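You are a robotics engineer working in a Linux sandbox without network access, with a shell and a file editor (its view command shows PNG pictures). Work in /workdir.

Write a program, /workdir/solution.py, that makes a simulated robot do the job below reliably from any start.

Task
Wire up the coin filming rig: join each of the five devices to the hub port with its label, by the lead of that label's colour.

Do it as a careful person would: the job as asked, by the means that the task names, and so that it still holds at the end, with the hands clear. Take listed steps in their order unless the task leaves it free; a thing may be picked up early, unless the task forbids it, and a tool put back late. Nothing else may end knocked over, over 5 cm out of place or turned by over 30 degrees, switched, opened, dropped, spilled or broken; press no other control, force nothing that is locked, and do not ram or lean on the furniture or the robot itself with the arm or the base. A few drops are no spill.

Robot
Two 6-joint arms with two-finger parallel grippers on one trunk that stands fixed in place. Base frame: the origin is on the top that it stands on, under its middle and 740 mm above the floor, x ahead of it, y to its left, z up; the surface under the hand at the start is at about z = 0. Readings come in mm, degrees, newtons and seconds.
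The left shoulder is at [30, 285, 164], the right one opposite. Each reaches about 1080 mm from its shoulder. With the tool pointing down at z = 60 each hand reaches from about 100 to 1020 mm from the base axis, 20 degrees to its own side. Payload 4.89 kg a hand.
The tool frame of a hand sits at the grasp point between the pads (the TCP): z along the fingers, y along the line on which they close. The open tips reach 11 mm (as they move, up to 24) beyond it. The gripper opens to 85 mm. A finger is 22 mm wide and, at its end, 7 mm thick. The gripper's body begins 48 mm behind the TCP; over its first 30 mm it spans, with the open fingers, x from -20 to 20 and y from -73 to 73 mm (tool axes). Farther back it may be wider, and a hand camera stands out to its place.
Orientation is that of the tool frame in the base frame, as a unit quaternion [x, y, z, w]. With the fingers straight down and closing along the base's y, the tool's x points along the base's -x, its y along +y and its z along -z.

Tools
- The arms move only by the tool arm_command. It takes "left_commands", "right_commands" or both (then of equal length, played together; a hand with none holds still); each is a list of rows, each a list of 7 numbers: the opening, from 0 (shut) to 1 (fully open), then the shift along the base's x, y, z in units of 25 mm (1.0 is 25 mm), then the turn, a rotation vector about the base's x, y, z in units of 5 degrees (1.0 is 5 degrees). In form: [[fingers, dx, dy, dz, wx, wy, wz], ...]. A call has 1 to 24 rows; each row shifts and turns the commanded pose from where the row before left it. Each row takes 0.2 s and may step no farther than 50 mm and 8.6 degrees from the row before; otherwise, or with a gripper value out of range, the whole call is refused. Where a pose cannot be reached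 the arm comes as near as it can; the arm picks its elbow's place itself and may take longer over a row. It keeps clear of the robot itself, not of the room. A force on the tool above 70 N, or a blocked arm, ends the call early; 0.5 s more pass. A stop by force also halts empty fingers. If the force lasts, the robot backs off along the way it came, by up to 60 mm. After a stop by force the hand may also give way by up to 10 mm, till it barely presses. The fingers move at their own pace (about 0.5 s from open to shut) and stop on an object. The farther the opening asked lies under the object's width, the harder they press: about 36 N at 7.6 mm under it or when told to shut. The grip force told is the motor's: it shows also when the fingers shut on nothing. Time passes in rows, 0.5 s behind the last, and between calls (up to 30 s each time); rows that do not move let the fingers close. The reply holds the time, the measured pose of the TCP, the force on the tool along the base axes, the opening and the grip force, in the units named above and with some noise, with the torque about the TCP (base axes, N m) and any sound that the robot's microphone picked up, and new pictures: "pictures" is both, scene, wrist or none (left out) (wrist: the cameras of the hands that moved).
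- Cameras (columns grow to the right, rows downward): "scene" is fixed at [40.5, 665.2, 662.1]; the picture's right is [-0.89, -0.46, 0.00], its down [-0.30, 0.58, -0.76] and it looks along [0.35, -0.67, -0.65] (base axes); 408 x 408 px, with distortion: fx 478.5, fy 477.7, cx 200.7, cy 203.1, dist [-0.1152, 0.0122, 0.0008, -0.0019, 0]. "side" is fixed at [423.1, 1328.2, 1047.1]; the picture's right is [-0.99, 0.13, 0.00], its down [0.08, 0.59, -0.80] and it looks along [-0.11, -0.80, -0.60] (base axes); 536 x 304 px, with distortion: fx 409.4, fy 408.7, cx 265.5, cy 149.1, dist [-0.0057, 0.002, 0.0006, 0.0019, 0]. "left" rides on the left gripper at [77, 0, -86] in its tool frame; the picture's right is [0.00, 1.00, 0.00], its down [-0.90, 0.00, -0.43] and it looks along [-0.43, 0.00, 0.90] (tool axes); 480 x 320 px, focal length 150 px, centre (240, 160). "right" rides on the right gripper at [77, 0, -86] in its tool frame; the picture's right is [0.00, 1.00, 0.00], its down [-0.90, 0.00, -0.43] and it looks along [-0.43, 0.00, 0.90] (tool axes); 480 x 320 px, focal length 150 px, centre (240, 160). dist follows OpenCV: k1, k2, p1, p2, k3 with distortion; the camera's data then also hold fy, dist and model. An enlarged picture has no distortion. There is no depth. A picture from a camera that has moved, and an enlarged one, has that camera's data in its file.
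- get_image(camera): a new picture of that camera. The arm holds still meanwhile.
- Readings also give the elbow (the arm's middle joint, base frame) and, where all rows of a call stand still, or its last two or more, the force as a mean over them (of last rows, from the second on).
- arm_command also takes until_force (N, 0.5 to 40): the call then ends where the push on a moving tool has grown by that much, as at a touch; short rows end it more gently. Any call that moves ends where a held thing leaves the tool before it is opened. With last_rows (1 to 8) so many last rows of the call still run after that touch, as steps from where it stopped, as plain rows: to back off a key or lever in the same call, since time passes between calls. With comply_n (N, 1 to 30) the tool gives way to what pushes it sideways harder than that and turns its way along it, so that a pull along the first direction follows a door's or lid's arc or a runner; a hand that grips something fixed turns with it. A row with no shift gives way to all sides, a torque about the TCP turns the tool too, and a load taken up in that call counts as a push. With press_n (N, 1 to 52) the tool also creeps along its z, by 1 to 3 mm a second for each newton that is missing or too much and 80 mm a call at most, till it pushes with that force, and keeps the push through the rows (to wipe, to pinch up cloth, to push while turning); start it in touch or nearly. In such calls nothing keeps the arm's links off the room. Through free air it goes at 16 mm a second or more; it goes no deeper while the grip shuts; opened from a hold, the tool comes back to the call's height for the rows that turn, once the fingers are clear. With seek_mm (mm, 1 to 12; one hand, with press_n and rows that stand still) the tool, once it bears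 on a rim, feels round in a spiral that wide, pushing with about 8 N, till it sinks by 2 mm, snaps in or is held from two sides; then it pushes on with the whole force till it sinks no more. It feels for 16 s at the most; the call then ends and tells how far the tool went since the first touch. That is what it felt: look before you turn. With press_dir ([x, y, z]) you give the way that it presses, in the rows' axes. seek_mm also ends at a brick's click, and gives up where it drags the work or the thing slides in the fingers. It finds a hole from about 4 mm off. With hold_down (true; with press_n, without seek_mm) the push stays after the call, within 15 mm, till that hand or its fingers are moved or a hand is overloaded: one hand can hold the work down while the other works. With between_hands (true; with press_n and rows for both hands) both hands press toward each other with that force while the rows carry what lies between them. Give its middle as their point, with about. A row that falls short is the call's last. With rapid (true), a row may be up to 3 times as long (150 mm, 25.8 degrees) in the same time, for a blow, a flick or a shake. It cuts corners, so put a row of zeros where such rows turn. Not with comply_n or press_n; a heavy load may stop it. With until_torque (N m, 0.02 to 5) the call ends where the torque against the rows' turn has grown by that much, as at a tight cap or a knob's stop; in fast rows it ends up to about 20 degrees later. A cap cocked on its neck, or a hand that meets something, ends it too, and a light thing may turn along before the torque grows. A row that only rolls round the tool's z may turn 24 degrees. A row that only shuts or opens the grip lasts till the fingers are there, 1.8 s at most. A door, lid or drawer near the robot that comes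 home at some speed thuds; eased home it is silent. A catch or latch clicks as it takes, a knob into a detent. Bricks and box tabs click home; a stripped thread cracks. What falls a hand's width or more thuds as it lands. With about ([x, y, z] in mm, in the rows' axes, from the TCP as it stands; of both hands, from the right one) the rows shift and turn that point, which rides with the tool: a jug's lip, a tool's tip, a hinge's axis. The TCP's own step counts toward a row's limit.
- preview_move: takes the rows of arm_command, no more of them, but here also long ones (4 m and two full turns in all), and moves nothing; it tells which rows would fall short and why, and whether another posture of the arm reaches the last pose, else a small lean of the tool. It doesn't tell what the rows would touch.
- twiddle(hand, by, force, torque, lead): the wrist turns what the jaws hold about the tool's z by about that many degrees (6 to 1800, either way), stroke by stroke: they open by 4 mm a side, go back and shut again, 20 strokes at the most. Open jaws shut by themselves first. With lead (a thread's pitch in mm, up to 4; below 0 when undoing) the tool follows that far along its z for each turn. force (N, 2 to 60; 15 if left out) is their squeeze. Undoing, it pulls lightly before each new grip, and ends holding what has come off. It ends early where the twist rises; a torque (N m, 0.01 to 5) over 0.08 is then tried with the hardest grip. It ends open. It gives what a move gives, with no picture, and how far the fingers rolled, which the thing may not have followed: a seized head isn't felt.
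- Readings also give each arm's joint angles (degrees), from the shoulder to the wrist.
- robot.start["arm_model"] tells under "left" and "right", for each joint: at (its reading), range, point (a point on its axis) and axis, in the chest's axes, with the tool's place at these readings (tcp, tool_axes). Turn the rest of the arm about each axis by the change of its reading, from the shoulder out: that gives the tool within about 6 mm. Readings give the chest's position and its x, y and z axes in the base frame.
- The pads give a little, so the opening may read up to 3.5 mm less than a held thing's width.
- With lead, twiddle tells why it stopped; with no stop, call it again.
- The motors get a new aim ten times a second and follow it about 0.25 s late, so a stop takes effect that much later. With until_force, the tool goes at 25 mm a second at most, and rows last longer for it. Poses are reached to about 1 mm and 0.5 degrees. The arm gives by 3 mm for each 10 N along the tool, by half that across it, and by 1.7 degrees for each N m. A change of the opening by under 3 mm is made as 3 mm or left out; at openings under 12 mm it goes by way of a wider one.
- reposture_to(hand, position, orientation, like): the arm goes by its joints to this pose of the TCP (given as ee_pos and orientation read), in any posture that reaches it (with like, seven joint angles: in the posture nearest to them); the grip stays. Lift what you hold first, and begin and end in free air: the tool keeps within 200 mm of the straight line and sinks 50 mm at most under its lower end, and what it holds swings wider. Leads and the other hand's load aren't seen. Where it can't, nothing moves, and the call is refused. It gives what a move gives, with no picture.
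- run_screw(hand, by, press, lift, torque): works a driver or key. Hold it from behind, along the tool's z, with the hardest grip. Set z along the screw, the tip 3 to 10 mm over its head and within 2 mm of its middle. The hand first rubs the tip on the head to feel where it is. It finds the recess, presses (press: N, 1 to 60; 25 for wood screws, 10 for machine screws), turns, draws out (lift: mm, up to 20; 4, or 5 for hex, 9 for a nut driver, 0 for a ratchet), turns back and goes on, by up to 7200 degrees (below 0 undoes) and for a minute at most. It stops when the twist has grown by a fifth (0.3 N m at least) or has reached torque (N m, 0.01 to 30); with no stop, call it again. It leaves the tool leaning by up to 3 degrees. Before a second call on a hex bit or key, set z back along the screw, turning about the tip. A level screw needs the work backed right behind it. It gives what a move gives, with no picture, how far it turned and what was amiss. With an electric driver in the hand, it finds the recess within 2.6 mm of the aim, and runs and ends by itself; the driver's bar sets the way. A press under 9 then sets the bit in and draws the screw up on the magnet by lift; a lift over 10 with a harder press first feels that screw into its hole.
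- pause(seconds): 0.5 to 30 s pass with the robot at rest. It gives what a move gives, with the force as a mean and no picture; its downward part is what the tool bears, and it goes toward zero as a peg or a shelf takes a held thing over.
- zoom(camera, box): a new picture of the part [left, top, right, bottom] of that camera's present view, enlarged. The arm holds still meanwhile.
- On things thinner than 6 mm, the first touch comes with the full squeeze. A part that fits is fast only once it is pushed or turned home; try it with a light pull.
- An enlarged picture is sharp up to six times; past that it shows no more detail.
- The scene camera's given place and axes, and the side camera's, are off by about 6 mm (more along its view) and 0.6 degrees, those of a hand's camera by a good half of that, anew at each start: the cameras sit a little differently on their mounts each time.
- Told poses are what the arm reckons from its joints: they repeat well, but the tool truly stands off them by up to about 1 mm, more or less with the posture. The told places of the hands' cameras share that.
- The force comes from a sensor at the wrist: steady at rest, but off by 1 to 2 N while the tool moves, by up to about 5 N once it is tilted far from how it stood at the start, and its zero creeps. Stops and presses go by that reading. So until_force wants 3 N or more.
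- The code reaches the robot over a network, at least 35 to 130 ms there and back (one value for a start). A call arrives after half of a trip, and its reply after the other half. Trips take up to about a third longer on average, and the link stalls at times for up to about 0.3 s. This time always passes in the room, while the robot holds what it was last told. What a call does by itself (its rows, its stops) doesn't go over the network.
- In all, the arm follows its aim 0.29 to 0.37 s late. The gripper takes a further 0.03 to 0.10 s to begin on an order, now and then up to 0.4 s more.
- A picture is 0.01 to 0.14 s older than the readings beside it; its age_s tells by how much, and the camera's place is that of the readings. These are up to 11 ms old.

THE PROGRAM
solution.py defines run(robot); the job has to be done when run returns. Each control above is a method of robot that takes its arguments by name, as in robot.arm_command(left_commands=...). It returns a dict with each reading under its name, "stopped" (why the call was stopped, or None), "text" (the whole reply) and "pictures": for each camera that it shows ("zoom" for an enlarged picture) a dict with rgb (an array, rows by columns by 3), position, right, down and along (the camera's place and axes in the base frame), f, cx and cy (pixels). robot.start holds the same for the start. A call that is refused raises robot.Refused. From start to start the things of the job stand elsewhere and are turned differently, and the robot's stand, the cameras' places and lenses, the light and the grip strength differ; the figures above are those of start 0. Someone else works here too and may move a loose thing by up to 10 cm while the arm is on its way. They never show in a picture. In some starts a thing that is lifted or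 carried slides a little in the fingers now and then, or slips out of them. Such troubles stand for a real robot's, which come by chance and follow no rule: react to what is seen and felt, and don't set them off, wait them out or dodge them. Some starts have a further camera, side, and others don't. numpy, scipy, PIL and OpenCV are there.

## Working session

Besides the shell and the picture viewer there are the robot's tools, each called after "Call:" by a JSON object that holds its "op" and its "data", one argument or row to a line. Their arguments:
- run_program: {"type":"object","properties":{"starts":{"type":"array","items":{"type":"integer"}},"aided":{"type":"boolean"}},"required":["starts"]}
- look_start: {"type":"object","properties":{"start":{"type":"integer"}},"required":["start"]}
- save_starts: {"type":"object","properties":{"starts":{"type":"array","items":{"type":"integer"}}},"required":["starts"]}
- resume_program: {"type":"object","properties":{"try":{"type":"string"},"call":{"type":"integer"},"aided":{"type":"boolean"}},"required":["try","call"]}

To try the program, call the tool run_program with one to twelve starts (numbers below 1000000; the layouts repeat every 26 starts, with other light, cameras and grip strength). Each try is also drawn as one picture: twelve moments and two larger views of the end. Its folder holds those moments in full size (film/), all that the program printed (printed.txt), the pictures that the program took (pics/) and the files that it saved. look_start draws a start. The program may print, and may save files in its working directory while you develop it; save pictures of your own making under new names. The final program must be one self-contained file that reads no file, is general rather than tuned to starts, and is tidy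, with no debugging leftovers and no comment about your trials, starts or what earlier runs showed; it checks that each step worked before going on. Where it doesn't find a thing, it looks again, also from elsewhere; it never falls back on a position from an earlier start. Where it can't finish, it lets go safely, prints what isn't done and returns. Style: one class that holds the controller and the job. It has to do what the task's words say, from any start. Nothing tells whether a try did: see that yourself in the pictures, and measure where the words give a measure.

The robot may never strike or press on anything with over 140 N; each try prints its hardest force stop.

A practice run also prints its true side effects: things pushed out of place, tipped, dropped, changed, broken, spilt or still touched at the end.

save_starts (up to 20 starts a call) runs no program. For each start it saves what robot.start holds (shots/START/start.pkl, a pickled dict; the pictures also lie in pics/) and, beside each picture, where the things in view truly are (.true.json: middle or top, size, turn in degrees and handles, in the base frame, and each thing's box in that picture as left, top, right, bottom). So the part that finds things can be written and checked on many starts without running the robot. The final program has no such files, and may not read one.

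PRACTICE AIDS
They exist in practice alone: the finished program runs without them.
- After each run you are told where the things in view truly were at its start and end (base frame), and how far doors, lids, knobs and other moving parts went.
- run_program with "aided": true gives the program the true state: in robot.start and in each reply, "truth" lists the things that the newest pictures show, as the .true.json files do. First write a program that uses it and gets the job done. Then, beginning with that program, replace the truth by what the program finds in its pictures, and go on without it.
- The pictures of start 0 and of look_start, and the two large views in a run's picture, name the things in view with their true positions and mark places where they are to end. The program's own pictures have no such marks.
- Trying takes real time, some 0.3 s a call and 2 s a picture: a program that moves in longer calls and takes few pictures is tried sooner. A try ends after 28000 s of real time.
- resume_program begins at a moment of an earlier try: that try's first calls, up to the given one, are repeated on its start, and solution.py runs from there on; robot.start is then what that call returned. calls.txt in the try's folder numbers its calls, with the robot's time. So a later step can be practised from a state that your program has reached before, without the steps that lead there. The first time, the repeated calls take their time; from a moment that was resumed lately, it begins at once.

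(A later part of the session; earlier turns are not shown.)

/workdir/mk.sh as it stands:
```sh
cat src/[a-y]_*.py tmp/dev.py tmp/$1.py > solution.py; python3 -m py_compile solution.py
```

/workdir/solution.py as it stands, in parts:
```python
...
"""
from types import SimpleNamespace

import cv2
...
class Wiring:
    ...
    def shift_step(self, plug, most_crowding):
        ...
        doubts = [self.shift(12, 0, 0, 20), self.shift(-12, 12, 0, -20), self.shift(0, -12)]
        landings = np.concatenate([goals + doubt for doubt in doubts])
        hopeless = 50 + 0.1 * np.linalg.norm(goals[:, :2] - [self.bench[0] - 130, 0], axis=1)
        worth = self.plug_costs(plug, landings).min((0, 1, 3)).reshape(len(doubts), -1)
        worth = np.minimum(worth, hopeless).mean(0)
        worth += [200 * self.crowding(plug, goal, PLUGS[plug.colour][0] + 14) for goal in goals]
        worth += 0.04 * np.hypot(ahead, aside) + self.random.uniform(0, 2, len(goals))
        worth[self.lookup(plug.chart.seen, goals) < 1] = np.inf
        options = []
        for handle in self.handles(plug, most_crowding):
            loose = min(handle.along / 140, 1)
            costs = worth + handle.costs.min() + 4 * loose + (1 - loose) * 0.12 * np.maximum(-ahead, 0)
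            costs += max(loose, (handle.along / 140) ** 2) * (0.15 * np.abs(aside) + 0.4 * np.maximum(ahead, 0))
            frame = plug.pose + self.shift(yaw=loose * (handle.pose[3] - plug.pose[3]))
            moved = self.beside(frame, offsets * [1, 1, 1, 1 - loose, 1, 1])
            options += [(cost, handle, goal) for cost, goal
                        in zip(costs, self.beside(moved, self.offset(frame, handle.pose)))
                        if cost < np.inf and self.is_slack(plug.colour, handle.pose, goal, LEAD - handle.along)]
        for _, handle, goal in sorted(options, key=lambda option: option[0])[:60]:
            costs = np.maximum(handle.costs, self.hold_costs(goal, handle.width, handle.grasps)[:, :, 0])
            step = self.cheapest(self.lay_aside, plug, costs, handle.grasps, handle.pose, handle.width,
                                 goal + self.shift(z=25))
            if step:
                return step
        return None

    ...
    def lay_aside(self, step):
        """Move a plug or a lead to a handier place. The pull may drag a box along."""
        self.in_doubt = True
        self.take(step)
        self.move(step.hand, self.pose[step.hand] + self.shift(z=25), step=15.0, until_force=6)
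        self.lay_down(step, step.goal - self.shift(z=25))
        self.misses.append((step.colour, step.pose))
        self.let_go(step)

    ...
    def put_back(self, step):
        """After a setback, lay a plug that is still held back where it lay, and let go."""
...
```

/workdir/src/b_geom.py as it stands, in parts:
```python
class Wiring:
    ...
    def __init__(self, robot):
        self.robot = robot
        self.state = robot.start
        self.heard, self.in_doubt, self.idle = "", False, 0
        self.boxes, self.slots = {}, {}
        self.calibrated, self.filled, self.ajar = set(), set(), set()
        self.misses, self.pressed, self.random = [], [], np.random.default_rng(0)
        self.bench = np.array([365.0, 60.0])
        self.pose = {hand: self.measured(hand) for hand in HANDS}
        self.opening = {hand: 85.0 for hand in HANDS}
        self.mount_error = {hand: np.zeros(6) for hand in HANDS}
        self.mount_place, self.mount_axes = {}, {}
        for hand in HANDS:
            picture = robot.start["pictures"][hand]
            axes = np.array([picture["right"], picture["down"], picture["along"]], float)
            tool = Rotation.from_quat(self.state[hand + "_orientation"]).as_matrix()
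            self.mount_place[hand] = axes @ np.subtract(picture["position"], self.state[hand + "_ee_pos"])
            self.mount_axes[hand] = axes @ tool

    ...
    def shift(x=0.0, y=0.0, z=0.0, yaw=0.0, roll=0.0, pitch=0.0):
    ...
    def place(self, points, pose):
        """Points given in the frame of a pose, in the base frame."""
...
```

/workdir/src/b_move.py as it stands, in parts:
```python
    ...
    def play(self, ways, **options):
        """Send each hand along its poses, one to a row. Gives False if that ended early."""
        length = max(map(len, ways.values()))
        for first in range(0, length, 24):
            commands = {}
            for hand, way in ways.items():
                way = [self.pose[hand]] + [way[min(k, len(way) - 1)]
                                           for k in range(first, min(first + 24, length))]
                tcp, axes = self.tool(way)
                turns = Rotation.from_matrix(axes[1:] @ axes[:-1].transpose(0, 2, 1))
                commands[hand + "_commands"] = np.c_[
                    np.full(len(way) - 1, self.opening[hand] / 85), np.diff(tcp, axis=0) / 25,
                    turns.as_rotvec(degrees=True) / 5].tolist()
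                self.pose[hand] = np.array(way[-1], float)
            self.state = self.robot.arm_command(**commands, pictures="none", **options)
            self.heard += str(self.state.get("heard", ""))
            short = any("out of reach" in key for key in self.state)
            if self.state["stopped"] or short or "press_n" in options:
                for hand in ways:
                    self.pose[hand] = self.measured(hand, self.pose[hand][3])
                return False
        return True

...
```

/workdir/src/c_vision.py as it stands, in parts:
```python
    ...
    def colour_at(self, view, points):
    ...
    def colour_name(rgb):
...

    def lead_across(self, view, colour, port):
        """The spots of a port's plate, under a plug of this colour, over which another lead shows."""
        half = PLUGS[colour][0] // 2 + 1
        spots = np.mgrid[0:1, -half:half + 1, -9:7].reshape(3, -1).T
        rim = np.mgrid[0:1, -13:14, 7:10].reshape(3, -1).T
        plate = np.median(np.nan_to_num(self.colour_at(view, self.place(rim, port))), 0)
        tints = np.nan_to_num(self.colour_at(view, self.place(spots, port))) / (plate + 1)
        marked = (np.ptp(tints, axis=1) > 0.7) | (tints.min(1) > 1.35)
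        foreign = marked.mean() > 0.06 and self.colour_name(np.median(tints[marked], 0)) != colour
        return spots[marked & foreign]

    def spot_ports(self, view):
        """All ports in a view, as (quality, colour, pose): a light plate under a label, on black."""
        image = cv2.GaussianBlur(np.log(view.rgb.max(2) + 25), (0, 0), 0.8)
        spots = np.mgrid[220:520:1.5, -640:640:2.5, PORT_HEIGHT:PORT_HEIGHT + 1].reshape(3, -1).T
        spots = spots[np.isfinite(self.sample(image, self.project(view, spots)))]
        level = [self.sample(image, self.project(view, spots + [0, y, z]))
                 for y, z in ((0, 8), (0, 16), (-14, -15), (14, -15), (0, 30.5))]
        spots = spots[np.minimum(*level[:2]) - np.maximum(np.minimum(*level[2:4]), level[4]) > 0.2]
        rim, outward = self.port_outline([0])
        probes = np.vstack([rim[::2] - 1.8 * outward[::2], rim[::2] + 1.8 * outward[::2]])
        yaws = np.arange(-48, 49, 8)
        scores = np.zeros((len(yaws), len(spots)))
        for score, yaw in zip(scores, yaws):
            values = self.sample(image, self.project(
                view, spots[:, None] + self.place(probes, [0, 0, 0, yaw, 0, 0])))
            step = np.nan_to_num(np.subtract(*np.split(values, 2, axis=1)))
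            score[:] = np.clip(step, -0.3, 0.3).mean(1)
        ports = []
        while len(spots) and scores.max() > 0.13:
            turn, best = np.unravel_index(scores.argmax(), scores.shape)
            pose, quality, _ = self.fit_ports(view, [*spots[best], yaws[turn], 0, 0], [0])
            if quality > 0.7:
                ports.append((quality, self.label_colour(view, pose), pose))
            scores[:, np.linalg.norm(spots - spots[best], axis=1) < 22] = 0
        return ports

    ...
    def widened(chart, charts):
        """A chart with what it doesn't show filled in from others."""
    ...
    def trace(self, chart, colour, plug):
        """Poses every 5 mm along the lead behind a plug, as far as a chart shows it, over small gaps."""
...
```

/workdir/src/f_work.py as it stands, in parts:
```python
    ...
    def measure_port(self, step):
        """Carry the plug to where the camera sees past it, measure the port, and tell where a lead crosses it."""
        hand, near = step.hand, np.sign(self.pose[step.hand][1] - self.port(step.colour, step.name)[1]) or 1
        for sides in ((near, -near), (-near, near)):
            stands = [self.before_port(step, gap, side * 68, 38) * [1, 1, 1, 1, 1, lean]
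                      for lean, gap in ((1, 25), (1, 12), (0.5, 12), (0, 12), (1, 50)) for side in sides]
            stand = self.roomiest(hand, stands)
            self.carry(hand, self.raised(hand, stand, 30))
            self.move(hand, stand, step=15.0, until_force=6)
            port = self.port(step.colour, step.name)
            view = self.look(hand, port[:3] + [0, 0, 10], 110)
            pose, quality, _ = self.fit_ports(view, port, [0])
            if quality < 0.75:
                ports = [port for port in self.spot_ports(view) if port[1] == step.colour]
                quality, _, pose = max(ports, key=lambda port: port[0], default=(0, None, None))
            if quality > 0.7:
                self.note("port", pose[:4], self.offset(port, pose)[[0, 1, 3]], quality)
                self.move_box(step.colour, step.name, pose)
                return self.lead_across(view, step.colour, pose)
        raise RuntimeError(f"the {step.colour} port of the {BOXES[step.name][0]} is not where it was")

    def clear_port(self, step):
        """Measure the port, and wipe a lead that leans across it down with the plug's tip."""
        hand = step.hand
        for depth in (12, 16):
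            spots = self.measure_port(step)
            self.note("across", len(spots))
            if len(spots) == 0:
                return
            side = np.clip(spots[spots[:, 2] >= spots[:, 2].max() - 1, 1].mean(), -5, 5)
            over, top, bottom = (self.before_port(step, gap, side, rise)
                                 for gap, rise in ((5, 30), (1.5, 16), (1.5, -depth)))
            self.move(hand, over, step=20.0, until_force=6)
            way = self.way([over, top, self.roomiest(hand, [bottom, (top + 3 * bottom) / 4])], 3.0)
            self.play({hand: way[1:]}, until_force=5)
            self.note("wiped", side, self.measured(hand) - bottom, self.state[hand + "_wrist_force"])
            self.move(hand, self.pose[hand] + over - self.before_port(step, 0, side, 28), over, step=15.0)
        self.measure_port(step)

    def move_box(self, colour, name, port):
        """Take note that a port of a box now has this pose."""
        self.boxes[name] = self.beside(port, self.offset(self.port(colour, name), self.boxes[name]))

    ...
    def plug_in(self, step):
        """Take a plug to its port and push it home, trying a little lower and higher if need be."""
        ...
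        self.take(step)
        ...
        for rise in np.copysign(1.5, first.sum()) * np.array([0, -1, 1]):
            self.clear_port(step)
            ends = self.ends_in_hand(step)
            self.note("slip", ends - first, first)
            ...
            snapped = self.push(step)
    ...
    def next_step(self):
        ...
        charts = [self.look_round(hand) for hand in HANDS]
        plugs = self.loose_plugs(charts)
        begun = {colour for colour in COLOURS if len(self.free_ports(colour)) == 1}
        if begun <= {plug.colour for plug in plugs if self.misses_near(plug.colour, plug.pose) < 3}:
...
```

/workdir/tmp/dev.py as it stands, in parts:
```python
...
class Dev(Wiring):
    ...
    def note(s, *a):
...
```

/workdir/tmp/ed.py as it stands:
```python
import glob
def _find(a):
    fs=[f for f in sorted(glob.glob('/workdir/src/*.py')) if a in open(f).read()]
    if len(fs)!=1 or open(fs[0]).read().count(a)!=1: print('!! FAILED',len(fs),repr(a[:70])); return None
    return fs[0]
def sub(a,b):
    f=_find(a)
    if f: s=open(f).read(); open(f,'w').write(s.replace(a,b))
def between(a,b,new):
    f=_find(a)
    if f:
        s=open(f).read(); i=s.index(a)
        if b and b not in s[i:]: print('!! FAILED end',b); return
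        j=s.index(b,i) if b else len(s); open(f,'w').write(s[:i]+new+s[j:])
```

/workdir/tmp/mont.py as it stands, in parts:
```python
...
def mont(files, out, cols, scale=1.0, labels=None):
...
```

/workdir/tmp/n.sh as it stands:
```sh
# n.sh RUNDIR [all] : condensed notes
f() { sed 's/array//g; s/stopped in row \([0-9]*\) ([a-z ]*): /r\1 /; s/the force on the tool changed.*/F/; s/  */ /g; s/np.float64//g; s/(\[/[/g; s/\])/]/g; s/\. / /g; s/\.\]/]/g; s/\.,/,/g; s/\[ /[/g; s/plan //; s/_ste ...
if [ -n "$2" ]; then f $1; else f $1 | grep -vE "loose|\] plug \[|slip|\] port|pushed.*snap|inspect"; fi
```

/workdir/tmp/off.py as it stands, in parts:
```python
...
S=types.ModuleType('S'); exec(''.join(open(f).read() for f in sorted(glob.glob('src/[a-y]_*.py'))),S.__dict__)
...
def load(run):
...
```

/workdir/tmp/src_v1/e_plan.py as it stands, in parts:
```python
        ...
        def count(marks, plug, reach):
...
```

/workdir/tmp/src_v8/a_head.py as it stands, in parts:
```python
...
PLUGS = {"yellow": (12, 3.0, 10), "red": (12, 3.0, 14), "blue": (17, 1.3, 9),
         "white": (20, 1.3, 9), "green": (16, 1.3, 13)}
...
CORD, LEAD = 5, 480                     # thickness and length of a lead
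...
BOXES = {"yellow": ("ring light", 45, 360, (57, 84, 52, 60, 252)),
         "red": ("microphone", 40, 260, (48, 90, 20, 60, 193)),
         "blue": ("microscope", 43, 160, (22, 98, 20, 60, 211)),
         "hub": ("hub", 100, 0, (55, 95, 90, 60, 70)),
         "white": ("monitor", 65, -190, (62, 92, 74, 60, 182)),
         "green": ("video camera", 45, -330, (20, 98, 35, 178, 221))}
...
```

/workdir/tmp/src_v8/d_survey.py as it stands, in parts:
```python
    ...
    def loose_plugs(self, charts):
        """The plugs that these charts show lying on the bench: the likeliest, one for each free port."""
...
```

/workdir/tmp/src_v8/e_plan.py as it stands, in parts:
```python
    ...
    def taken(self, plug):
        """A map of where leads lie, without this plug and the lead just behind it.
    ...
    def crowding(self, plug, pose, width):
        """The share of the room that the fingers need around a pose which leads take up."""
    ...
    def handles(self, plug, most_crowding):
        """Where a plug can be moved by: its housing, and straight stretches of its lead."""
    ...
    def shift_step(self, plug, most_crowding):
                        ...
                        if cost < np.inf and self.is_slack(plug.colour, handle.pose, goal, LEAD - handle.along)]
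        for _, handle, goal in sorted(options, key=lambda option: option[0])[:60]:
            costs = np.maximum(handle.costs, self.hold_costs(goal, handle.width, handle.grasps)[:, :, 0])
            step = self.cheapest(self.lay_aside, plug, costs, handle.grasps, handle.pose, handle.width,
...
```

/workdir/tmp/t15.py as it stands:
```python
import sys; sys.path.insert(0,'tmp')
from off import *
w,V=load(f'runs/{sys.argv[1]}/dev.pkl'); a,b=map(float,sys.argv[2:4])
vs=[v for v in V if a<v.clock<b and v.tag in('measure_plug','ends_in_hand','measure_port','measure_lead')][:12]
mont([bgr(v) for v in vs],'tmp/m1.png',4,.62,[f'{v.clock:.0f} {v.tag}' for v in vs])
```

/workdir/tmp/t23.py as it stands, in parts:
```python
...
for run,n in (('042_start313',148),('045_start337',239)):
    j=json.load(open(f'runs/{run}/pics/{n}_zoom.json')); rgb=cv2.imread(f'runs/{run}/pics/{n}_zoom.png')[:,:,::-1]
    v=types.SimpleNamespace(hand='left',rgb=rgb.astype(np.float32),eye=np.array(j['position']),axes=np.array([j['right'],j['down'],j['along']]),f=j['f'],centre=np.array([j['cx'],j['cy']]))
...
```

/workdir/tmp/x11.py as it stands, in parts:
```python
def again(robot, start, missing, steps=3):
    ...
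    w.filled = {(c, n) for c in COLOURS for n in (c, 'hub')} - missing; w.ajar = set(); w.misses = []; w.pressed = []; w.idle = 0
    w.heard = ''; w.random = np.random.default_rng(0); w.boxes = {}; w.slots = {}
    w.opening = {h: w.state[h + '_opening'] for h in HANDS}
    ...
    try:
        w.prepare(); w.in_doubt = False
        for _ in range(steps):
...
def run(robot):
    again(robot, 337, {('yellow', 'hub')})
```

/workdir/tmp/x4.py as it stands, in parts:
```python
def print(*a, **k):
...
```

View /workdir/tmp/m1.png

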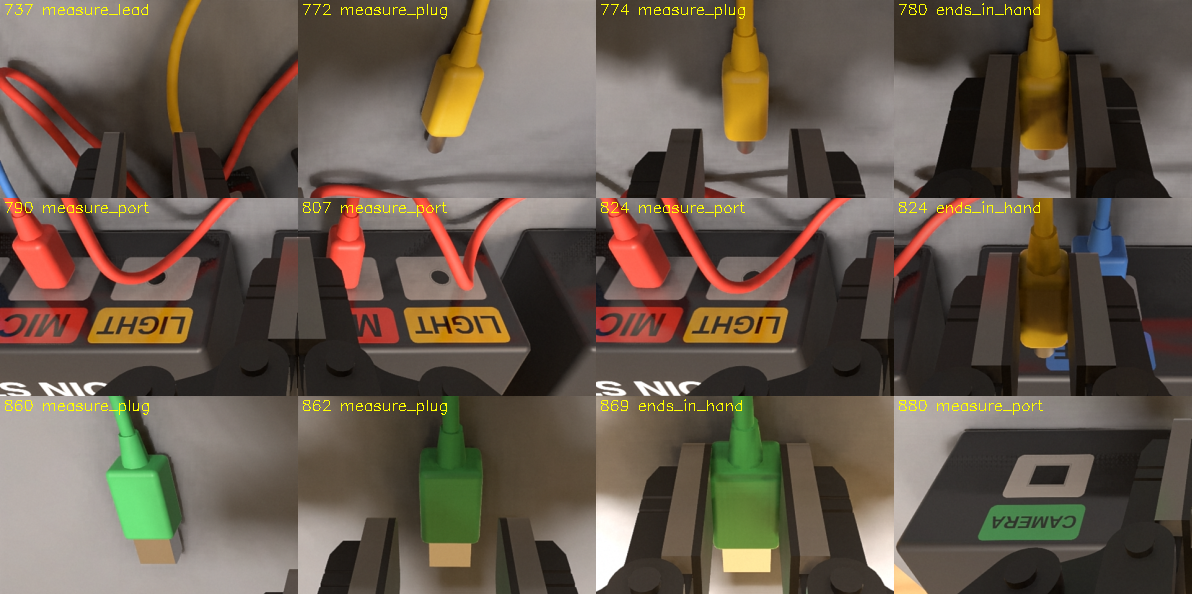

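```bash
cd /workdir; cat > tmp/p.py <<'E'
from ed import *
between('''    def clear_port(self, step):''','''    def move_box(self, colour, name, port):''','')
between('''    def lead_across(self, view, colour, port):''','''    def spot_ports(self, view):''','''    def lead_across(self, view, colour, port):
        """The colour of another lead that shows where a plug of this colour is to meet its port, or None."""
        half = PLUGS[colour][0] // 2 + 1
        spots = np.mgrid[0:1, -half:half + 1, -9:7].reshape(3, -1).T
        rim = np.mgrid[0:1, -13:14, 7:10].reshape(3, -1).T
        plate = np.median(np.nan_to_num(self.colour_at(view, self.place(rim, port))), 0)
        tints = np.nan_to_num(self.colour_at(view, self.place(spots, port))) / (plate + 1)
        marked = (np.ptp(tints, axis=1) > 0.7) | (tints.min(1) > 1.35)
        other = self.colour_name(np.median(tints[marked], 0)) if marked.mean() > 0.06 else colour
        return None if other == colour else other

''')
sub('''        """Carry the plug to where the camera sees past it, measure the port, and tell where a lead crosses it."""''',
'''        """Carry the plug to where the camera sees past it, measure the port, and name a lead that crosses it."""''')
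sub('''            self.clear_port(step)
''','''            across = self.measure_port(step)
            if across and self.crossed.count((colour, name)) < 3:
                self.crossed.append((colour, name))
                self.in_the_way = across
                raise RuntimeError(f"the {across} lead lies across the {colour} port of the {BOXES[name][0]}")
''')
sub('''        self.misses, self.pressed, self.random = [], [], np.random.default_rng(0)
''','''        self.misses, self.pressed, self.random = [], [], np.random.default_rng(0)
        self.crossed, self.in_the_way = [], None
''')
sub('''        for _, handle, goal in sorted(options, key=lambda option: option[0])[:60]:
''','''        return self.aside_step(plug, options)

    def clearing_step(self, charts, colour, port):
        """A step that draws a lead back from a port which it lies across, or None."""
        chart = self.widened(min(charts, key=lambda chart: np.linalg.norm(chart.views[0].eye - port[:3])), charts)
        starts = port + self.random.normal(0, [20, 20, 0, 180, 0, 0], (400, 6))
        lead = max((self.trace(chart, colour, start) for start in starts), key=len)
        end = SimpleNamespace(colour=colour, name=colour, pose=lead[0], quality=0, chart=chart, lead=lead)
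        end.taken = self.taken(end)
        pulls = [self.shift(-65), self.shift(-55, 35), self.shift(-55, -35)]
        return self.aside_step(end, [
            (handle.costs.min() + 0.2 * handle.along + 50 * self.crowding(end, goal, CORD)
             - 0.2 * np.linalg.norm(goal[:2] - port[:2]) + 0.2 * np.linalg.norm(handle.pose[:2] - port[:2]), handle, goal)
            for handle in self.handles(end, np.inf) for goal in handle.pose + pulls])

    def aside_step(self, plug, options):
        """The cheapest step that can be taken out of these costs, handles and goals, or None."""
        for _, handle, goal in sorted(options, key=lambda option: option[0])[:60]:
''')
sub('''        plugs = self.loose_plugs(charts)
        begun =''','''        if self.in_the_way:
            colour, self.in_the_way = self.in_the_way, None
            step = self.clearing_step(charts, colour, self.port(*self.crossed[-1]))
            self.note("clearing", step and (step.hand, step.grasp[3:], step.pose[[0, 1, 3]].round(), step.goal[[0, 1, 3]].round()))
            if step:
                return step
        plugs = self.loose_plugs(charts)
        begun =''')
E
cd tmp && python3 p.py; cd ..; sed -i "s/w.heard = ''; w.random/w.crossed = []; w.in_the_way = None; w.heard = ''; w.random/; s/again(robot, 337, {('yellow', 'hub')})/again(robot, 337, {('yellow', 'hub'), ('green', 'green')}, 9)/" tmp/x11.py; sh mk.sh x11
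cat > tmp/t25.py <<'E'
import sys; sys.path.insert(0,'tmp')
from off import *
w,V=load(f'runs/{sys.argv[1]}/dev.pkl'); t=float(sys.argv[2])
vs=[v for v in V if v.tag=='look_round' and v.clock>t][:8]
charts=[w.chart(vs[:4]),w.chart(vs[4:])]
w.filled-={(sys.argv[4],sys.argv[5])}; w.misses=[]
port=w.port(sys.argv[4],sys.argv[5])
im=np.zeros((*charts[0].seen.shape,3),np.uint8)
chart=w.widened(min(charts,key=lambda chart: np.linalg.norm(chart.views[0].eye - port[:3])),charts)
for c,col in zip(S.COLOURS,[(0,220,220),(0,0,255),(255,100,0),(255,255,255),(0,200,0)]): im[chart.masks[c]]=col
for k in range(4):
    t0=time.time(); st=w.clearing_step(charts,sys.argv[3],port); print(time.time()-t0,st and (st.hand,st.pose,st.goal,st.grasp))
    if st:
        cv2.arrowedLine(im,(int(st.pose[1]+620),int(st.pose[0])),(int(st.goal[1]+620),int(st.goal[0])),(255,0,255),1); w.misses.append((sys.argv[3],st.pose))
cv2.circle(im,(int(port[1]+620),int(port[0])),4,(255,0,255),1)
y=int(port[1]+620); cv2.imwrite('tmp/m1.png',cv2.resize(im[150:,max(y-250,0):y+250][::-1,::-1],None,fx=2,fy=2))
E
python3 tmp/t25.py 048_start337 762 red yellow hub
```

```text
1.529249906539917 ('left', array([357.78, 161.64,   6.  , -82.04,   0.  ,   0.  ]), array([302.78, 196.64,  31.  , -82.04,   0.  ,   0.  ]), array([ 0. ,  0. , -5.1,  0. ,  0. ,  0. ]))
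1.5460610389709473 ('right', array([378.02,  87.8 ,   6.  , -58.62,   0.  ,   0.  ]), array([323.02, 122.8 ,  31.  , -58.62,   0.  ,   0.  ]), array([  0.  ,   0.  ,   1.21,   0.  ,   0.  , -35.  ]))
1.6453206539154053 ('right', array([386.75,  73.63,   6.  , -54.65,   0.  ,   0.  ]), array([321.75,  73.63,  31.  , -54.65,   0.  ,   0.  ]), array([  0.  ,   0.  ,   1.21,   0.  ,   0.  , -35.  ]))
1.6102914810180664 ('left', array([358.18, 180.91,   6.  , -97.67,   0.  ,   0.  ]), array([303.18, 215.91,  31.  , -97.67,   0.  ,   0.  ]), array([ 0. ,  0. , -5.1,  0. ,  0. ,  0. ]))
```

View /workdir/tmp/m1.png

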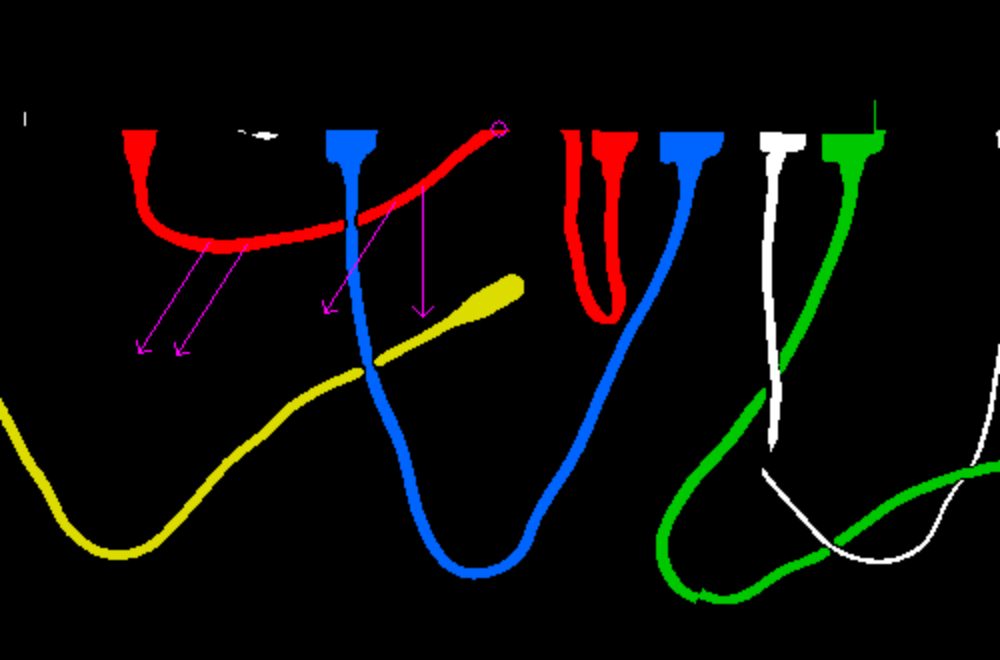

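Call:
{"op": "resume_program", "data": {
  "try": "045_start337",
  "call": 467
}}

```text
start 337: the program ran to its end; ended at 987 s after 233 calls; force stops 0; side effects: none; picture: runs/049_start337/film.png
truly, at the start (base frame, mm): yellow lead middle [236.0, 186.0, 4.0]; yellow plug middle [203.0, 310.0, 6.0], turned 4.0 degrees; yellow plug middle [249.0, 313.0, 6.0], turned 5.0 degrees; red lead middle [349.0, 52.0, 3.0]; red plug middle [316.0, 177.0, 6.0], turned 5.0 degrees; red plug middle [361.0, 181.0, 6.0], turned 5.0 degrees; blue lead middle [199.0, 78.0, 3.0]; blue plug middle [148.0, -39.0, 6.0], turned 167.0 degrees; blue plug middle [193.0, -50.0, 6.0], turned 167.0 degrees; white lead middle [351.0, -138.0, 3.0]; white plug middle [323.0, -254.0, 6.0], turned 163.0 degrees; white plug middle [367.0, -268.0, 6.0], turned 163.0 degrees; green lead middle [253.0, -334.0, 3.0]; green plug middle [221.0, -460.0, 6.0], turned 176.0 degrees; green plug middle [267.0, -463.0, 6.0], turned 176.0 degrees; video camera middle [443.0, -374.0, 110.0], turned -103.0 degrees
truly, at the end (base frame, mm): yellow lead middle [302.0, 182.0, 13.0]; yellow plug middle [402.0, 329.0, 26.0], turned -86.0 degrees; yellow plug middle [400.0, 36.0, 28.0], turned -92.0 degrees; red lead middle [367.0, 71.0, 15.0]; red plug middle [405.0, 220.0, 26.0], turned -90.0 degrees; red plug middle [405.0, -3.0, 26.0], turned -90.0 degrees; blue lead middle [282.0, 42.0, 12.0]; blue plug middle [402.0, -40.0, 25.0], turned -91.0 degrees; blue plug middle [402.0, 120.0, 26.0], turned -90.0 degrees; white lead middle [295.0, -195.0, 13.0]; white plug middle [403.0, -230.0, 26.0], turned -90.0 degrees; white plug middle [402.0, -79.0, 26.0], turned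 -89.0 degrees; green lead middle [295.0, -237.0, 13.0]; green plug middle [401.0, -379.0, 26.0], turned -99.0 degrees; green plug middle [404.0, -117.0, 26.0], turned -90.0 degrees; ring light middle [466.0, 330.0, 126.0], turned -90.0 degrees
Setback: the green plug does not go into the video camera.
```

```bash
cd /workdir; sh tmp/n.sh 049_start337 all | grep -v "inspect [rbw]"; python3 tmp/t15.py 049_start337 770 1000
```

```text
[716] {'h': [415 -41 1] 'b': [416 120 -1] 'w': [416 -230 1] 'r': [416 219 -1] 'y': [415 329 1] 'g': [395 -363 -13]} [416.74 -40.14] {left 'right'}
[721] plug green green [250 -271 -89] 2.38 0.03 (16 left [0 0 -11] [560 -300] [250 -271 -89] [364 -356 -13])
[733] loose [249.45 -271.79 6.62 -89.64 -1.89 4.24] 1.0
[733] plug [249.45 -271.79 6.62 -89.64 -0.85 4.24] 1.0
[739] held 16.0 [3.41 -0 1.49 -0 0 10.72]
[751] port [394.66 -363.74 26 -13.65] [0.3 -0.57 -0.21] 1.0
[751] slip [0.04 0.08] [-0.15 -0.14]
[762] pushed [14.89 -6.33 -0.6 -0.34 -0.51 1.64] [2.1 -3.4 -0.9]
[765] entered True -0.17 [2.5 -3.7 -0.9]
[772] pushed [17.55 -10.5 -0.36 -0.08 -0.58 3.03] [-28.0 2.5 2.0]
[777] pushed [27.25 -16.72 0.15 2.35 -0.92 4.87] [-44.1 -1.1 3.6]
[784] entered False -5.4 [0.3 -0.3 -0.1]
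[787] SETBACK the green plug does not go into the video camera
[809] inspect green hub 0.85 1.0 -0.18 0.75 0.91
[809] inspect yellow hub 0.85 1.0 0.44 -3.82 0.58
[809] inspect yellow yellow 0.92 1.0 -0.57 1.54 0.95
[809] inspect green green 1.0 0.0 -0.0 0.0 0.0
[820] loose [400.02 36.37 28.83 -3.63 -6.85 4.34] 1.0
[820] plug [400.02 36.37 28.83 -3.63 -0 4.34] 1.0
[827] held 12.1 [5.95 0 -0.02 -0 0 15.25]
[832] pushed [0.9 -0.43 0.89 1.76 0.01 1.93] [0.8 5.4 0.9]
[837] pushed [5.04 -0.62 -0.15 1.52 -0.06 2.62] [-3.1 3.8 0.2]
[846] inspect green hub 0.86 1.0 -0.22 0.76 0.91
[846] inspect yellow hub 0.86 1.0 1.37 -3.86 0.6
[846] inspect yellow yellow 0.92 1.0 -0.46 1.24 0.93
[846] inspect green green 1.0 0.0 0.86 -0.02 0.03
[857] loose [399.64 34.97 28.21 -1.74 -6.28 2.25] 0.94
[857] plug [399.64 34.97 28.21 -1.74 -0 2.25] 0.94
[864] held 12.1 [3.15 0 0.87 -0 0 14.88]
[868] pushed [4.49 -0.23 -0.55 -0.19 0.01 0.63] [-1.4 1.6 0.3]
[872] pushed [4.99 -0.12 -0.29 -0.52 0.16 2.25] [-1.9 0.2 -0.4]
[882] inspect green hub 0.86 1.0 -0.23 0.53 0.91
[882] inspect yellow hub 0.86 1.0 0.15 -2.81 0.68
[882] inspect yellow yellow 0.92 1.0 -0.44 1.1 0.92
[882] inspect green green 1.0 0.0 0.0 -0.0 0.0
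[887] plug green green [247 -266 -87] 2.4 0.03 (16 left [0 0 -15] [560 -300] [247 -266 -87] [380 -370 -9])
[899] loose [245.53 -266.66 6.56 -87.23 -1.66 3.82] 1.0
[899] plug [245.51 -266.66 6.32 -87.11 -0.31 1.4 ] 0.97
[905] held 16.0 [3.17 -0 1.24 0 -0 15.05]
[918] port [410.58 -375.23 26 -9.06] [-0.15 -0.62 -0.3 ] 1.0
[918] slip [0.06 0.02] [-0.11 0.57]
[929] pushed [6.35 -5.23 -0.21 -0.25 -0.47 0.95] snap [5.5 -1.9 -2.5]
[943] inspect green hub 0.86 1.0 -0.28 0.43 0.89
[943] inspect yellow hub 0.86 1.0 0.11 -4.53 0.62
[943] inspect yellow yellow 0.92 1.0 -0.48 0.97 0.9
[943] inspect green green 0.89 1.0 -0.05 -2.8 0.97
[955] loose [400.44 35.89 29.11 -3.68 -2.51 6.41] 0.97
[955] plug [400.44 35.89 29.11 -3.68 -0 6.41] 0.97
[961] held 12.1 [3.59 0 0.78 -0 -0 15.24]
[966] pushed [1.88 -0.07 0.37 -0.49 0.28 0.99] [4.5 -0.4 -0.8]
[971] pushed [5.49 0.02 0.01 -0.3 -0.09 2.03] [-32.7 -2.4 6.1]
[981] inspect green hub 0.86 1.0 -0.29 0.35 0.91
[981] inspect yellow hub 0.86 1.0 0.84 -2.46 0.5
[981] inspect yellow yellow 0.92 1.0 -0.46 0.53 0.95
[981] inspect green green 0.89 1.0 -0.06 -3.06 0.98
[987] filled 10
```

View /workdir/tmp/m1.png

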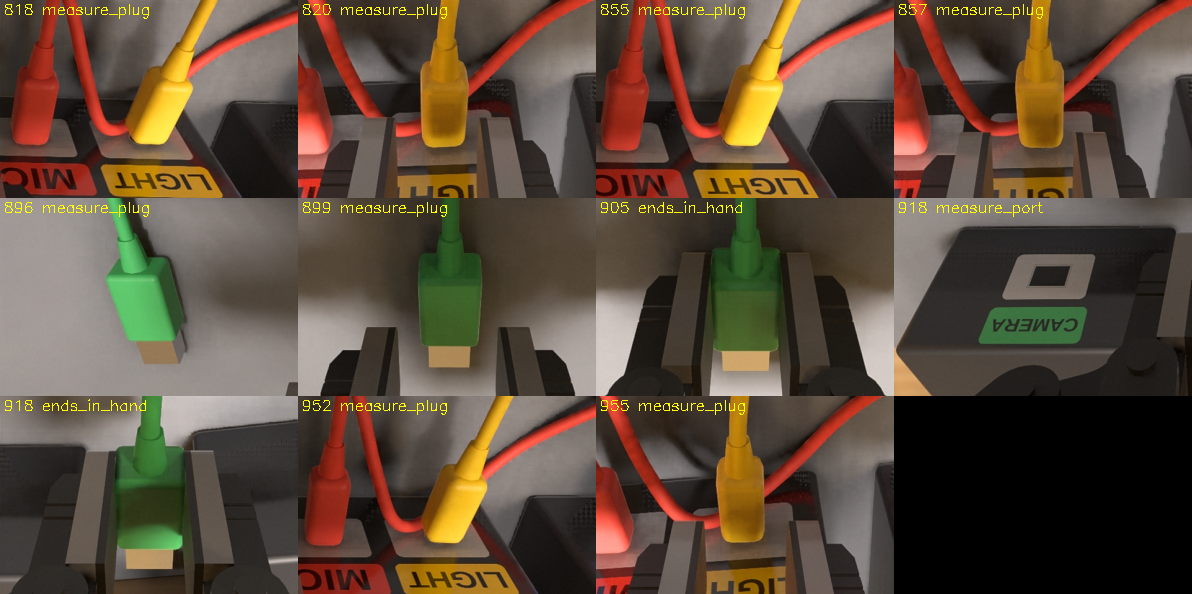

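```bash
cd /workdir; sed -n 405,446p runs/045_start337/calls.txt | cut -c1-120 | sed 's/arm_command/A/; s/zoom/Z/' | tr '\n' ';'; echo; ls runs/045_start337/pics | grep png | sed 's/_zoom.png//' | tr '\n' ' ' | cut -c1-1200; echo; cat runs/045_start337/printed.txt; cat runs/042_start313/printed.txt; sed 's/arm_command/A/; s/zoom/Z/' runs/042_start313/calls.txt | awk '{printf "%s", $4; if (NR%50==0) printf " <%d %d\n", NR, $2}'
```

```text
405 565.6 s Z;406 565.8 s Z;407 565.9 s Z;408 571.3 s A;409 571.4 s Z;410 573.2 s A;411 574.6 s A;412 576.6 s A;413 578.1 s A;414 580.2 s A;415 589.6 s A;416 591.8 s A;417 593.4 s A;418 595.3 s A;419 599.5 s A;420 601.3 s A;421 601.4 s Z;422 601.6 s Z;423 601.9 s Z;424 602.3 s Z;425 602.5 s Z;426 602.8 s Z;427 603.1 s Z;428 603.5 s Z;429 603.8 s Z;430 604.0 s Z;431 604.3 s Z;432 604.5 s Z;433 606.4 s A;434 608.1 s A;435 608.2 s Z;436 608.4 s Z;437 608.5 s Z;438 608.6 s Z;439 609.2 s Z;440 609.3 s Z;441 609.4 s Z;442 609.5 s Z;443 614.2 s A;444 614.3 s Z;445 616.8 s A;446 616.9 s Z;
000_left.png 000_right.png 000_scene.png 000_side.png 004 005 006 007 008 009 011 014 016 019 023 025 028 030 034 035 036 037 038 039 043 044 045 046 047 048 049 050 053 055 061 067 068 079 080 081 082 083 084 085 086 089 091 097 103 104 114 115 116 117 118 119 120 121 124 126 132 137 138 148 149 150 151 152 153 154 155 157 171 172 173 174 175 176 177 178 179 180 181 182 186 187 188 189 190 191 192 193 195 197 202 206 207 217 218 219 220 221 222 223 224 226 228 234 239 240 249 250 251 252 253 254 255 256 258 260 273 274 275 276 277 278 279 280 281 282 283 284 289 291 304 305 306 307 308 309 310 311 312 313 314 315 319 322 335 336 337 338 339 340 341 342 343 344 345 346 349 350 351 352 353 354 355 356 359 361 367 371 372 383 384 385 386 387 388 389 390 392 394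 400 404 405 414 415 416 417 418 419 420 421 423 425 431 435 436 445 446 447 448 449 450 451 452 454 467 468 469 470 471 472 473 474 475 476 477 478 481 482 483 484 485 486 487 488 490 492 498 502 503 516 517 518 519 520 521 522 523 526 528 533 538 539 549 550 551 552 553 554 555 556 557 558 559 560 

Setback: the white plug has slid in the fingers.
Setback: the white plug has slid in the fingers.
Setback: the white plug has slid in the fingers.
Setback: something lies beside the white lead.
Setback: something lies beside the white lead.
Setback: the fingers have not closed on the white lead as they should.
Setback: something lies beside the yellow lead.
Not done: the red lead is not home in the microphone.
AAZZZZZZAZAZAZAZAAAZAZAZAAAZZZZZZAAZZZZZZZZAZAZAAA <50 68
AZAAAZZAAAAAAAZZZZZZZZAAZAZAAAAAAAAAAAAZZZZZZZZZZZ <100 157
ZAAZZZZZZZZAAAZAZAAAAZAAAZZAAAAAAAAAZZZZZZZZAAZAZA <150 237
AAAZAAAZZAAAAAAAAAAAZZAAAAAAAZZZZZZZZZZZZAAAAAZAZA <200 319
AAAAAAAAAAAAAZZZZZZZZZZZZAAAZAZAAAAAAAAAAAZZZZZZZZ <250 390
ZZZZAAAZAZAAAAAAAAAAAZZZZZZZZZZZZAAAZAZAAAAAAAAAAA <300 453
ZZZZZZZZZZZZAAAZAZAAAAAAAAAAZZZZZZZZZZZZAAZZZZZZZZ <350 490
AZAZAAAAZAAAZZAAAAAAAZZZZZZZZAZAZAAAAZAAAZZAAAAAAA <400 584
ZZZZZZZZAAZAZAAAAZAAAZZAAAAAAAAAAAZZAAAAAAAZZZZZZZ <450 658
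ZZZZZAAZZZZZZZZAZAAAAAAAAAAAZZZZZZZZZZZZAAZZZZZZZZ <500 698
AZAZAAAAZAAAZZAAAAAAAAAAAZZAAAAAAZZZZZZZZZZZZAAZZZ <550 767
ZZZZZAAZAZAAAAAZAAAZZAAAAAAAZZZZZZZZAZAAAAAAAZZZZZ <600 840
ZZZZZZZAAZZZZZZZZAAZAZAAAAZAAAZZAAAAAAAAZZZZZZZZAA <650 917
ZAAAAAAAAAAAAZZZZZZZZZZZZAAZZZZZZZZAAZAZAAAAZAAAAZ <700 991
ZAAAAAAAAZZZZZZZZAZAAAAAAAAAAAZZZZZZZZZZZZAAZZZZZZ <750 1055
ZZAZAAAAAAAZZZZZZZZZZZZAAZZZZZZZZAZAAAAAAAAAAAZZZZ <800 1109
ZZZZZZZZAAZZZZZZZZAZAAAAAAAAAAAAZZZZZZZZZZZZAAZZZZ <850 1148
ZZZZAZZZZAAZZZZAAAAZAAAAAAAAAAAAAZZZZZZZZZZZZAAZZZ <900 1208
ZZZZZAZZZZAAZZZZAAZAAAAAAAAAZZZZZZZZZZZZAAZZZZZZZZ <950 1249
AZZZZAAZZZZAAZAAAAAAAAAAAZZZZZZZZZZZZAAZZZZZZZZAZA <1000 1308
ZAAAAZAAAZZAAAAAAAZZZZZZZZAZAZAAAAZAAAZZAAAAAAAZZZ <1050 1393
ZZZZZAAAAAZAZAAAAAAAAAZZZZZZZZZZZZAAZZZZZZZZAAAAAZ <1100 1476
AZAAAAZAAAAZZAAAAAAAAAAZZZZZZZZZZZZAAAZZZZZZZZZZZZ <1150 1541
AAAZZZZZZZZZZZZAAAZZZZZZZZZZZZAA
```

```bash
cd /workdir; python3 - <<'E'
import glob,re
for run,n in (('042_start313',148),('045_start337',239)):
    L=open(f'runs/{run}/calls.txt').read().splitlines()
    z=[int(l.split()[0]) for l in L if l.endswith('zoom')]
    p=sorted(int(re.findall(r'(\d+)_zoom',f)[0]) for f in glob.glob(f'runs/{run}/pics/*_zoom.png'))
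    k=p.index(n); print(run,len(z),len(p),z[k-14:k+2],L[z[k]-1])
E
sed -i "s/        w.prepare(); w.in_doubt = False/        w.prepare(); w.filled = set(); w.inspect(); w.ajar = set(); w.note(w.filled)/; s/again(robot, 337, .*/again(robot, START, set(), 5)/" tmp/x11.py; sh mk.sh x11; echo "START = 337" >> solution.py
```

```text
042_start313 626 626 [99, 100, 101, 104, 105, 106, 107, 108, 109, 110, 111, 115, 117, 122, 126, 127] 126 196.5 s zoom
045_start337 254 254 [173, 177, 178, 186, 187, 188, 189, 190, 191, 192, 193, 195, 197, 202, 206, 207] 206 287.6 s zoom
```

Call:
{"op": "resume_program", "data": {
  "try": "045_start337",
  "call": 185
}}

```text
start 337: the program ran to its end; ended at 559 s after 214 calls; force stops 0; side effects: none; picture: runs/050_start337/film.png
truly, at the start (base frame, mm): yellow lead middle [236.0, 186.0, 4.0]; yellow plug middle [203.0, 310.0, 6.0], turned 4.0 degrees; yellow plug middle [249.0, 313.0, 6.0], turned 5.0 degrees; red lead middle [349.0, 52.0, 3.0]; red plug middle [316.0, 177.0, 6.0], turned 5.0 degrees; red plug middle [361.0, 181.0, 6.0], turned 5.0 degrees; blue lead middle [199.0, 78.0, 3.0]; blue plug middle [148.0, -39.0, 6.0], turned 167.0 degrees; blue plug middle [193.0, -50.0, 6.0], turned 167.0 degrees; white lead middle [351.0, -138.0, 3.0]; white plug middle [323.0, -254.0, 6.0], turned 163.0 degrees; white plug middle [367.0, -268.0, 6.0], turned 163.0 degrees; green lead middle [253.0, -334.0, 3.0]; green plug middle [221.0, -460.0, 6.0], turned 176.0 degrees; green plug middle [267.0, -463.0, 6.0], turned 176.0 degrees; video camera middle [443.0, -374.0, 110.0], turned -103.0 degrees
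truly, at the end (base frame, mm): yellow lead middle [282.0, 283.0, 7.0]; yellow plug middle [402.0, 330.0, 26.0], turned -86.0 degrees; yellow plug middle [305.0, 392.0, 6.0], turned 0.0 degrees; red lead middle [350.0, 77.0, 17.0]; red plug middle [405.0, 220.0, 26.0], turned -90.0 degrees; red plug middle [405.0, -2.0, 26.0], turned -90.0 degrees; blue lead middle [282.0, 41.0, 11.0]; blue plug middle [402.0, -40.0, 25.0], turned -90.0 degrees; blue plug middle [402.0, 120.0, 26.0], turned -90.0 degrees; white lead middle [282.0, -164.0, 11.0]; white plug middle [403.0, -230.0, 26.0], turned -90.0 degrees; white plug middle [402.0, -78.0, 26.0], turned -90.0 degrees; green lead middle [253.0, -334.0, 3.0]; green plug middle [221.0, -460.0, 6.0], turned 176.0 degrees; green plug middle [267.0, -463.0, 6.0], turned 176.0 degrees; video camera middle [443.0, -374.0, 110.0], turned -103.0 degrees
Setback: the red lead lies across the yellow port of the hub.
```

```bash
cd /workdir; sh tmp/n.sh 050_start337 | cut -c1-130; cat > tmp/t26.py <<'E'
import sys; sys.path.insert(0,'tmp')
from off import *
w,V=load(f'runs/{sys.argv[1]}/dev.pkl')
ims=[];lab=[]
vs=[v for v in V if v.tag=='look_round']
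for k in range(0,len(vs),8):
    charts=[w.chart(vs[k:k+4]),w.chart(vs[k+4:k+8])]
    chart=w.widened(charts[0],charts)
    im=np.zeros((*chart.seen.shape,3),np.uint8)
    for c,col in zip(S.COLOURS,[(0,220,220),(0,0,255),(255,100,0),(255,255,255),(0,200,0)]): im[chart.masks[c]]=col
    ims.append(im[150:450,500:1080][::-1,::-1].copy()); lab.append(f'{vs[k].clock:.0f}')
mont(ims[:9],'tmp/m1.png',3,.8,lab)
E
python3 tmp/t26.py 050_start337
```

```text
[295] {'h': [415 -40 1] 'w': [417 -230 1] 'r': [415 219 -1] 'y': [362 319 5] 'b': [414 120 -1] 'g': [395 -363 -13]} [417.18 -40.36
[297] {('white' 'white') ('red' 'hub') ('red' 'red') ('white' 'hub')}
[303] plug yellow hub [249 314 95] 2.4 0.0 (12 left [0 0 -25] [270 -286] [249 314 95] [388 36 0])
[318] held 12.1 [2.3 0 -1.38 -0 -0 24.67]
[334] SETBACK the red lead lies across the yellow port of the hub
[362] clearing (left [-180 0 10] [373 75 317] [318 110 317])
[377] held 2.7 [-0.21 -0 3.24 -0 -0 10.12]
[402] plug blue blue [192 -50 -103] 2.34 0.0 (17 left [0 0 -20] [270 -286] [192 -50 -103] [387 120 -1])
[417] held 17.2 [2.94 0 -0.33 0 0 19.73]
[449] plug blue hub [148 -34 -101] 2.06 0.0 (17 right [0 0 -15] [270 286] [148 -34 -101] [389 -40 0])
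[465] held 17.2 [3.06 -0 0.79 -0 -0 15.09]
[499] plug yellow yellow [205 296 99] 2.4 0.0 (12 right [0 0 -8] [330 -20] [205 296 99] [334 317 5])
[518] held 12.1 [3.76 -0 2.5 -0 -0 8.12]
[559] filled 7
```

View /workdir/tmp/m1.png

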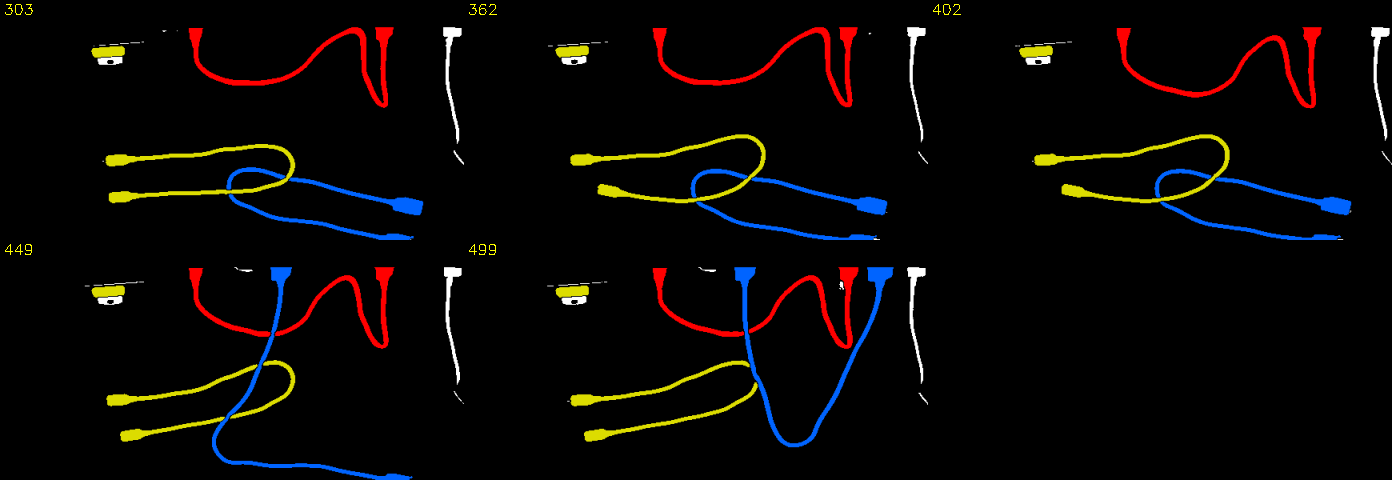

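```bash
cd /workdir; cat > tmp/p.py <<'E'
from ed import *
between('''        pulls = [self.shift(-65), self.shift(-55, 35)''','''    def aside_step(self, plug, options):''','''        options = []
        for handle in self.handles(end, np.inf):
            slack = 0.9 * (5 * len(lead) - handle.along)
            for far, slant in product((60, 90, 120), (-0.5, 0, 0.5)):
                goal = handle.pose + far * self.shift(-1, slant)
                before, after = cdist([handle.pose[:2], goal[:2]], [port[:2]])[:, 0]
                if far == 60 or np.linalg.norm(goal[:2] - lead[-1][:2]) < slack:
                    options.append((handle.costs.min() + 0.2 * handle.along + 50 * self.crowding(end, goal, CORD)
                                    + 0.3 * (before - after) + 20 * abs(slant), handle, goal))
        return self.aside_step(end, options)

''')
sub('''from types import SimpleNamespace
''','''from itertools import product
from types import SimpleNamespace
''')
sub('''                self.misses.append((step.colour, step.pose))
                self.put_back(step)''','''                if not self.in_the_way:
                    self.misses.append((step.colour, step.pose))
                self.put_back(step)''')
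E
cd tmp && python3 p.py; cd ..; python3 tmp/t25.py 050_start337 350 red yellow hub; python3 tmp/t25.py 048_start337 762 red yellow hub; sed -i 's/set(), 5)/set(), 3)/' tmp/x11.py; sh mk.sh x11; echo "START = 337" >> solution.py
```

```text
1.9358148574829102 ('right', array([388.04,  58.79,   6.  , 314.3 ,   0.  ,   0.  ]), array([268.04, 118.79,  31.  , 314.3 ,   0.  ,   0.  ]), array([   0.  ,    0.  ,    1.21, -180.  ,    0.  ,   35.  ]))
1.6611354351043701 ('left', array([370.01,  77.12,   6.  , 313.75,   0.  ,   0.  ]), array([310.01,  77.12,  31.  , 313.75,   0.  ,   0.  ]), array([   0.  ,    0.  ,   -1.34, -180.  ,    0.  ,   20.  ]))
1.6000337600708008 ('left', array([347.02, 154.96,   6.  , 269.71,   0.  ,   0.  ]), array([287.02, 154.96,  31.  , 269.71,   0.  ,   0.  ]), array([   0. ,    0. ,   -5.1, -180. ,    0. ,    0. ]))
1.9208793640136719 ('left', array([359.03,  91.79,   6.  , -57.53,   0.  ,   0.  ]), array([299.03,  91.79,  31.  , -57.53,   0.  ,   0.  ]), array([  0.  ,   0.  ,  -3.19,   0.  ,   0.  , -10.  ]))
1.7699735164642334 ('left', array([357.78, 161.64,   6.  , -82.04,   0.  ,   0.  ]), array([297.78, 161.64,  31.  , -82.04,   0.  ,   0.  ]), array([ 0. ,  0. , -5.1,  0. ,  0. ,  0. ]))
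1.7952420711517334 ('right', array([386.12,  75.18,   6.  , -54.62,   0.  ,   0.  ]), array([326.12,  75.18,  31.  , -54.62,   0.  ,   0.  ]), array([  0.  ,   0.  ,   1.21,   0.  ,   0.  , -35.  ]))
1.7790074348449707 ('left', array([ 359.62,  187.74,    6.  , -102.65,    0.  ,    0.  ]), array([ 299.62,  187.74,   31.  , -102.65,    0.  ,    0.  ]), array([ 0.  ,  0.  , -3.19,  0.  ,  0.  , 10.  ]))
1.805288553237915 ('left', array([375.19,  93.5 ,   6.  , -61.67,   0.  ,   0.  ]), array([315.19, 123.5 ,  31.  , -61.67,   0.  ,   0.  ]), array([  0.  ,   0.  ,  -1.34,   0.  ,   0.  , -20.  ]))
```

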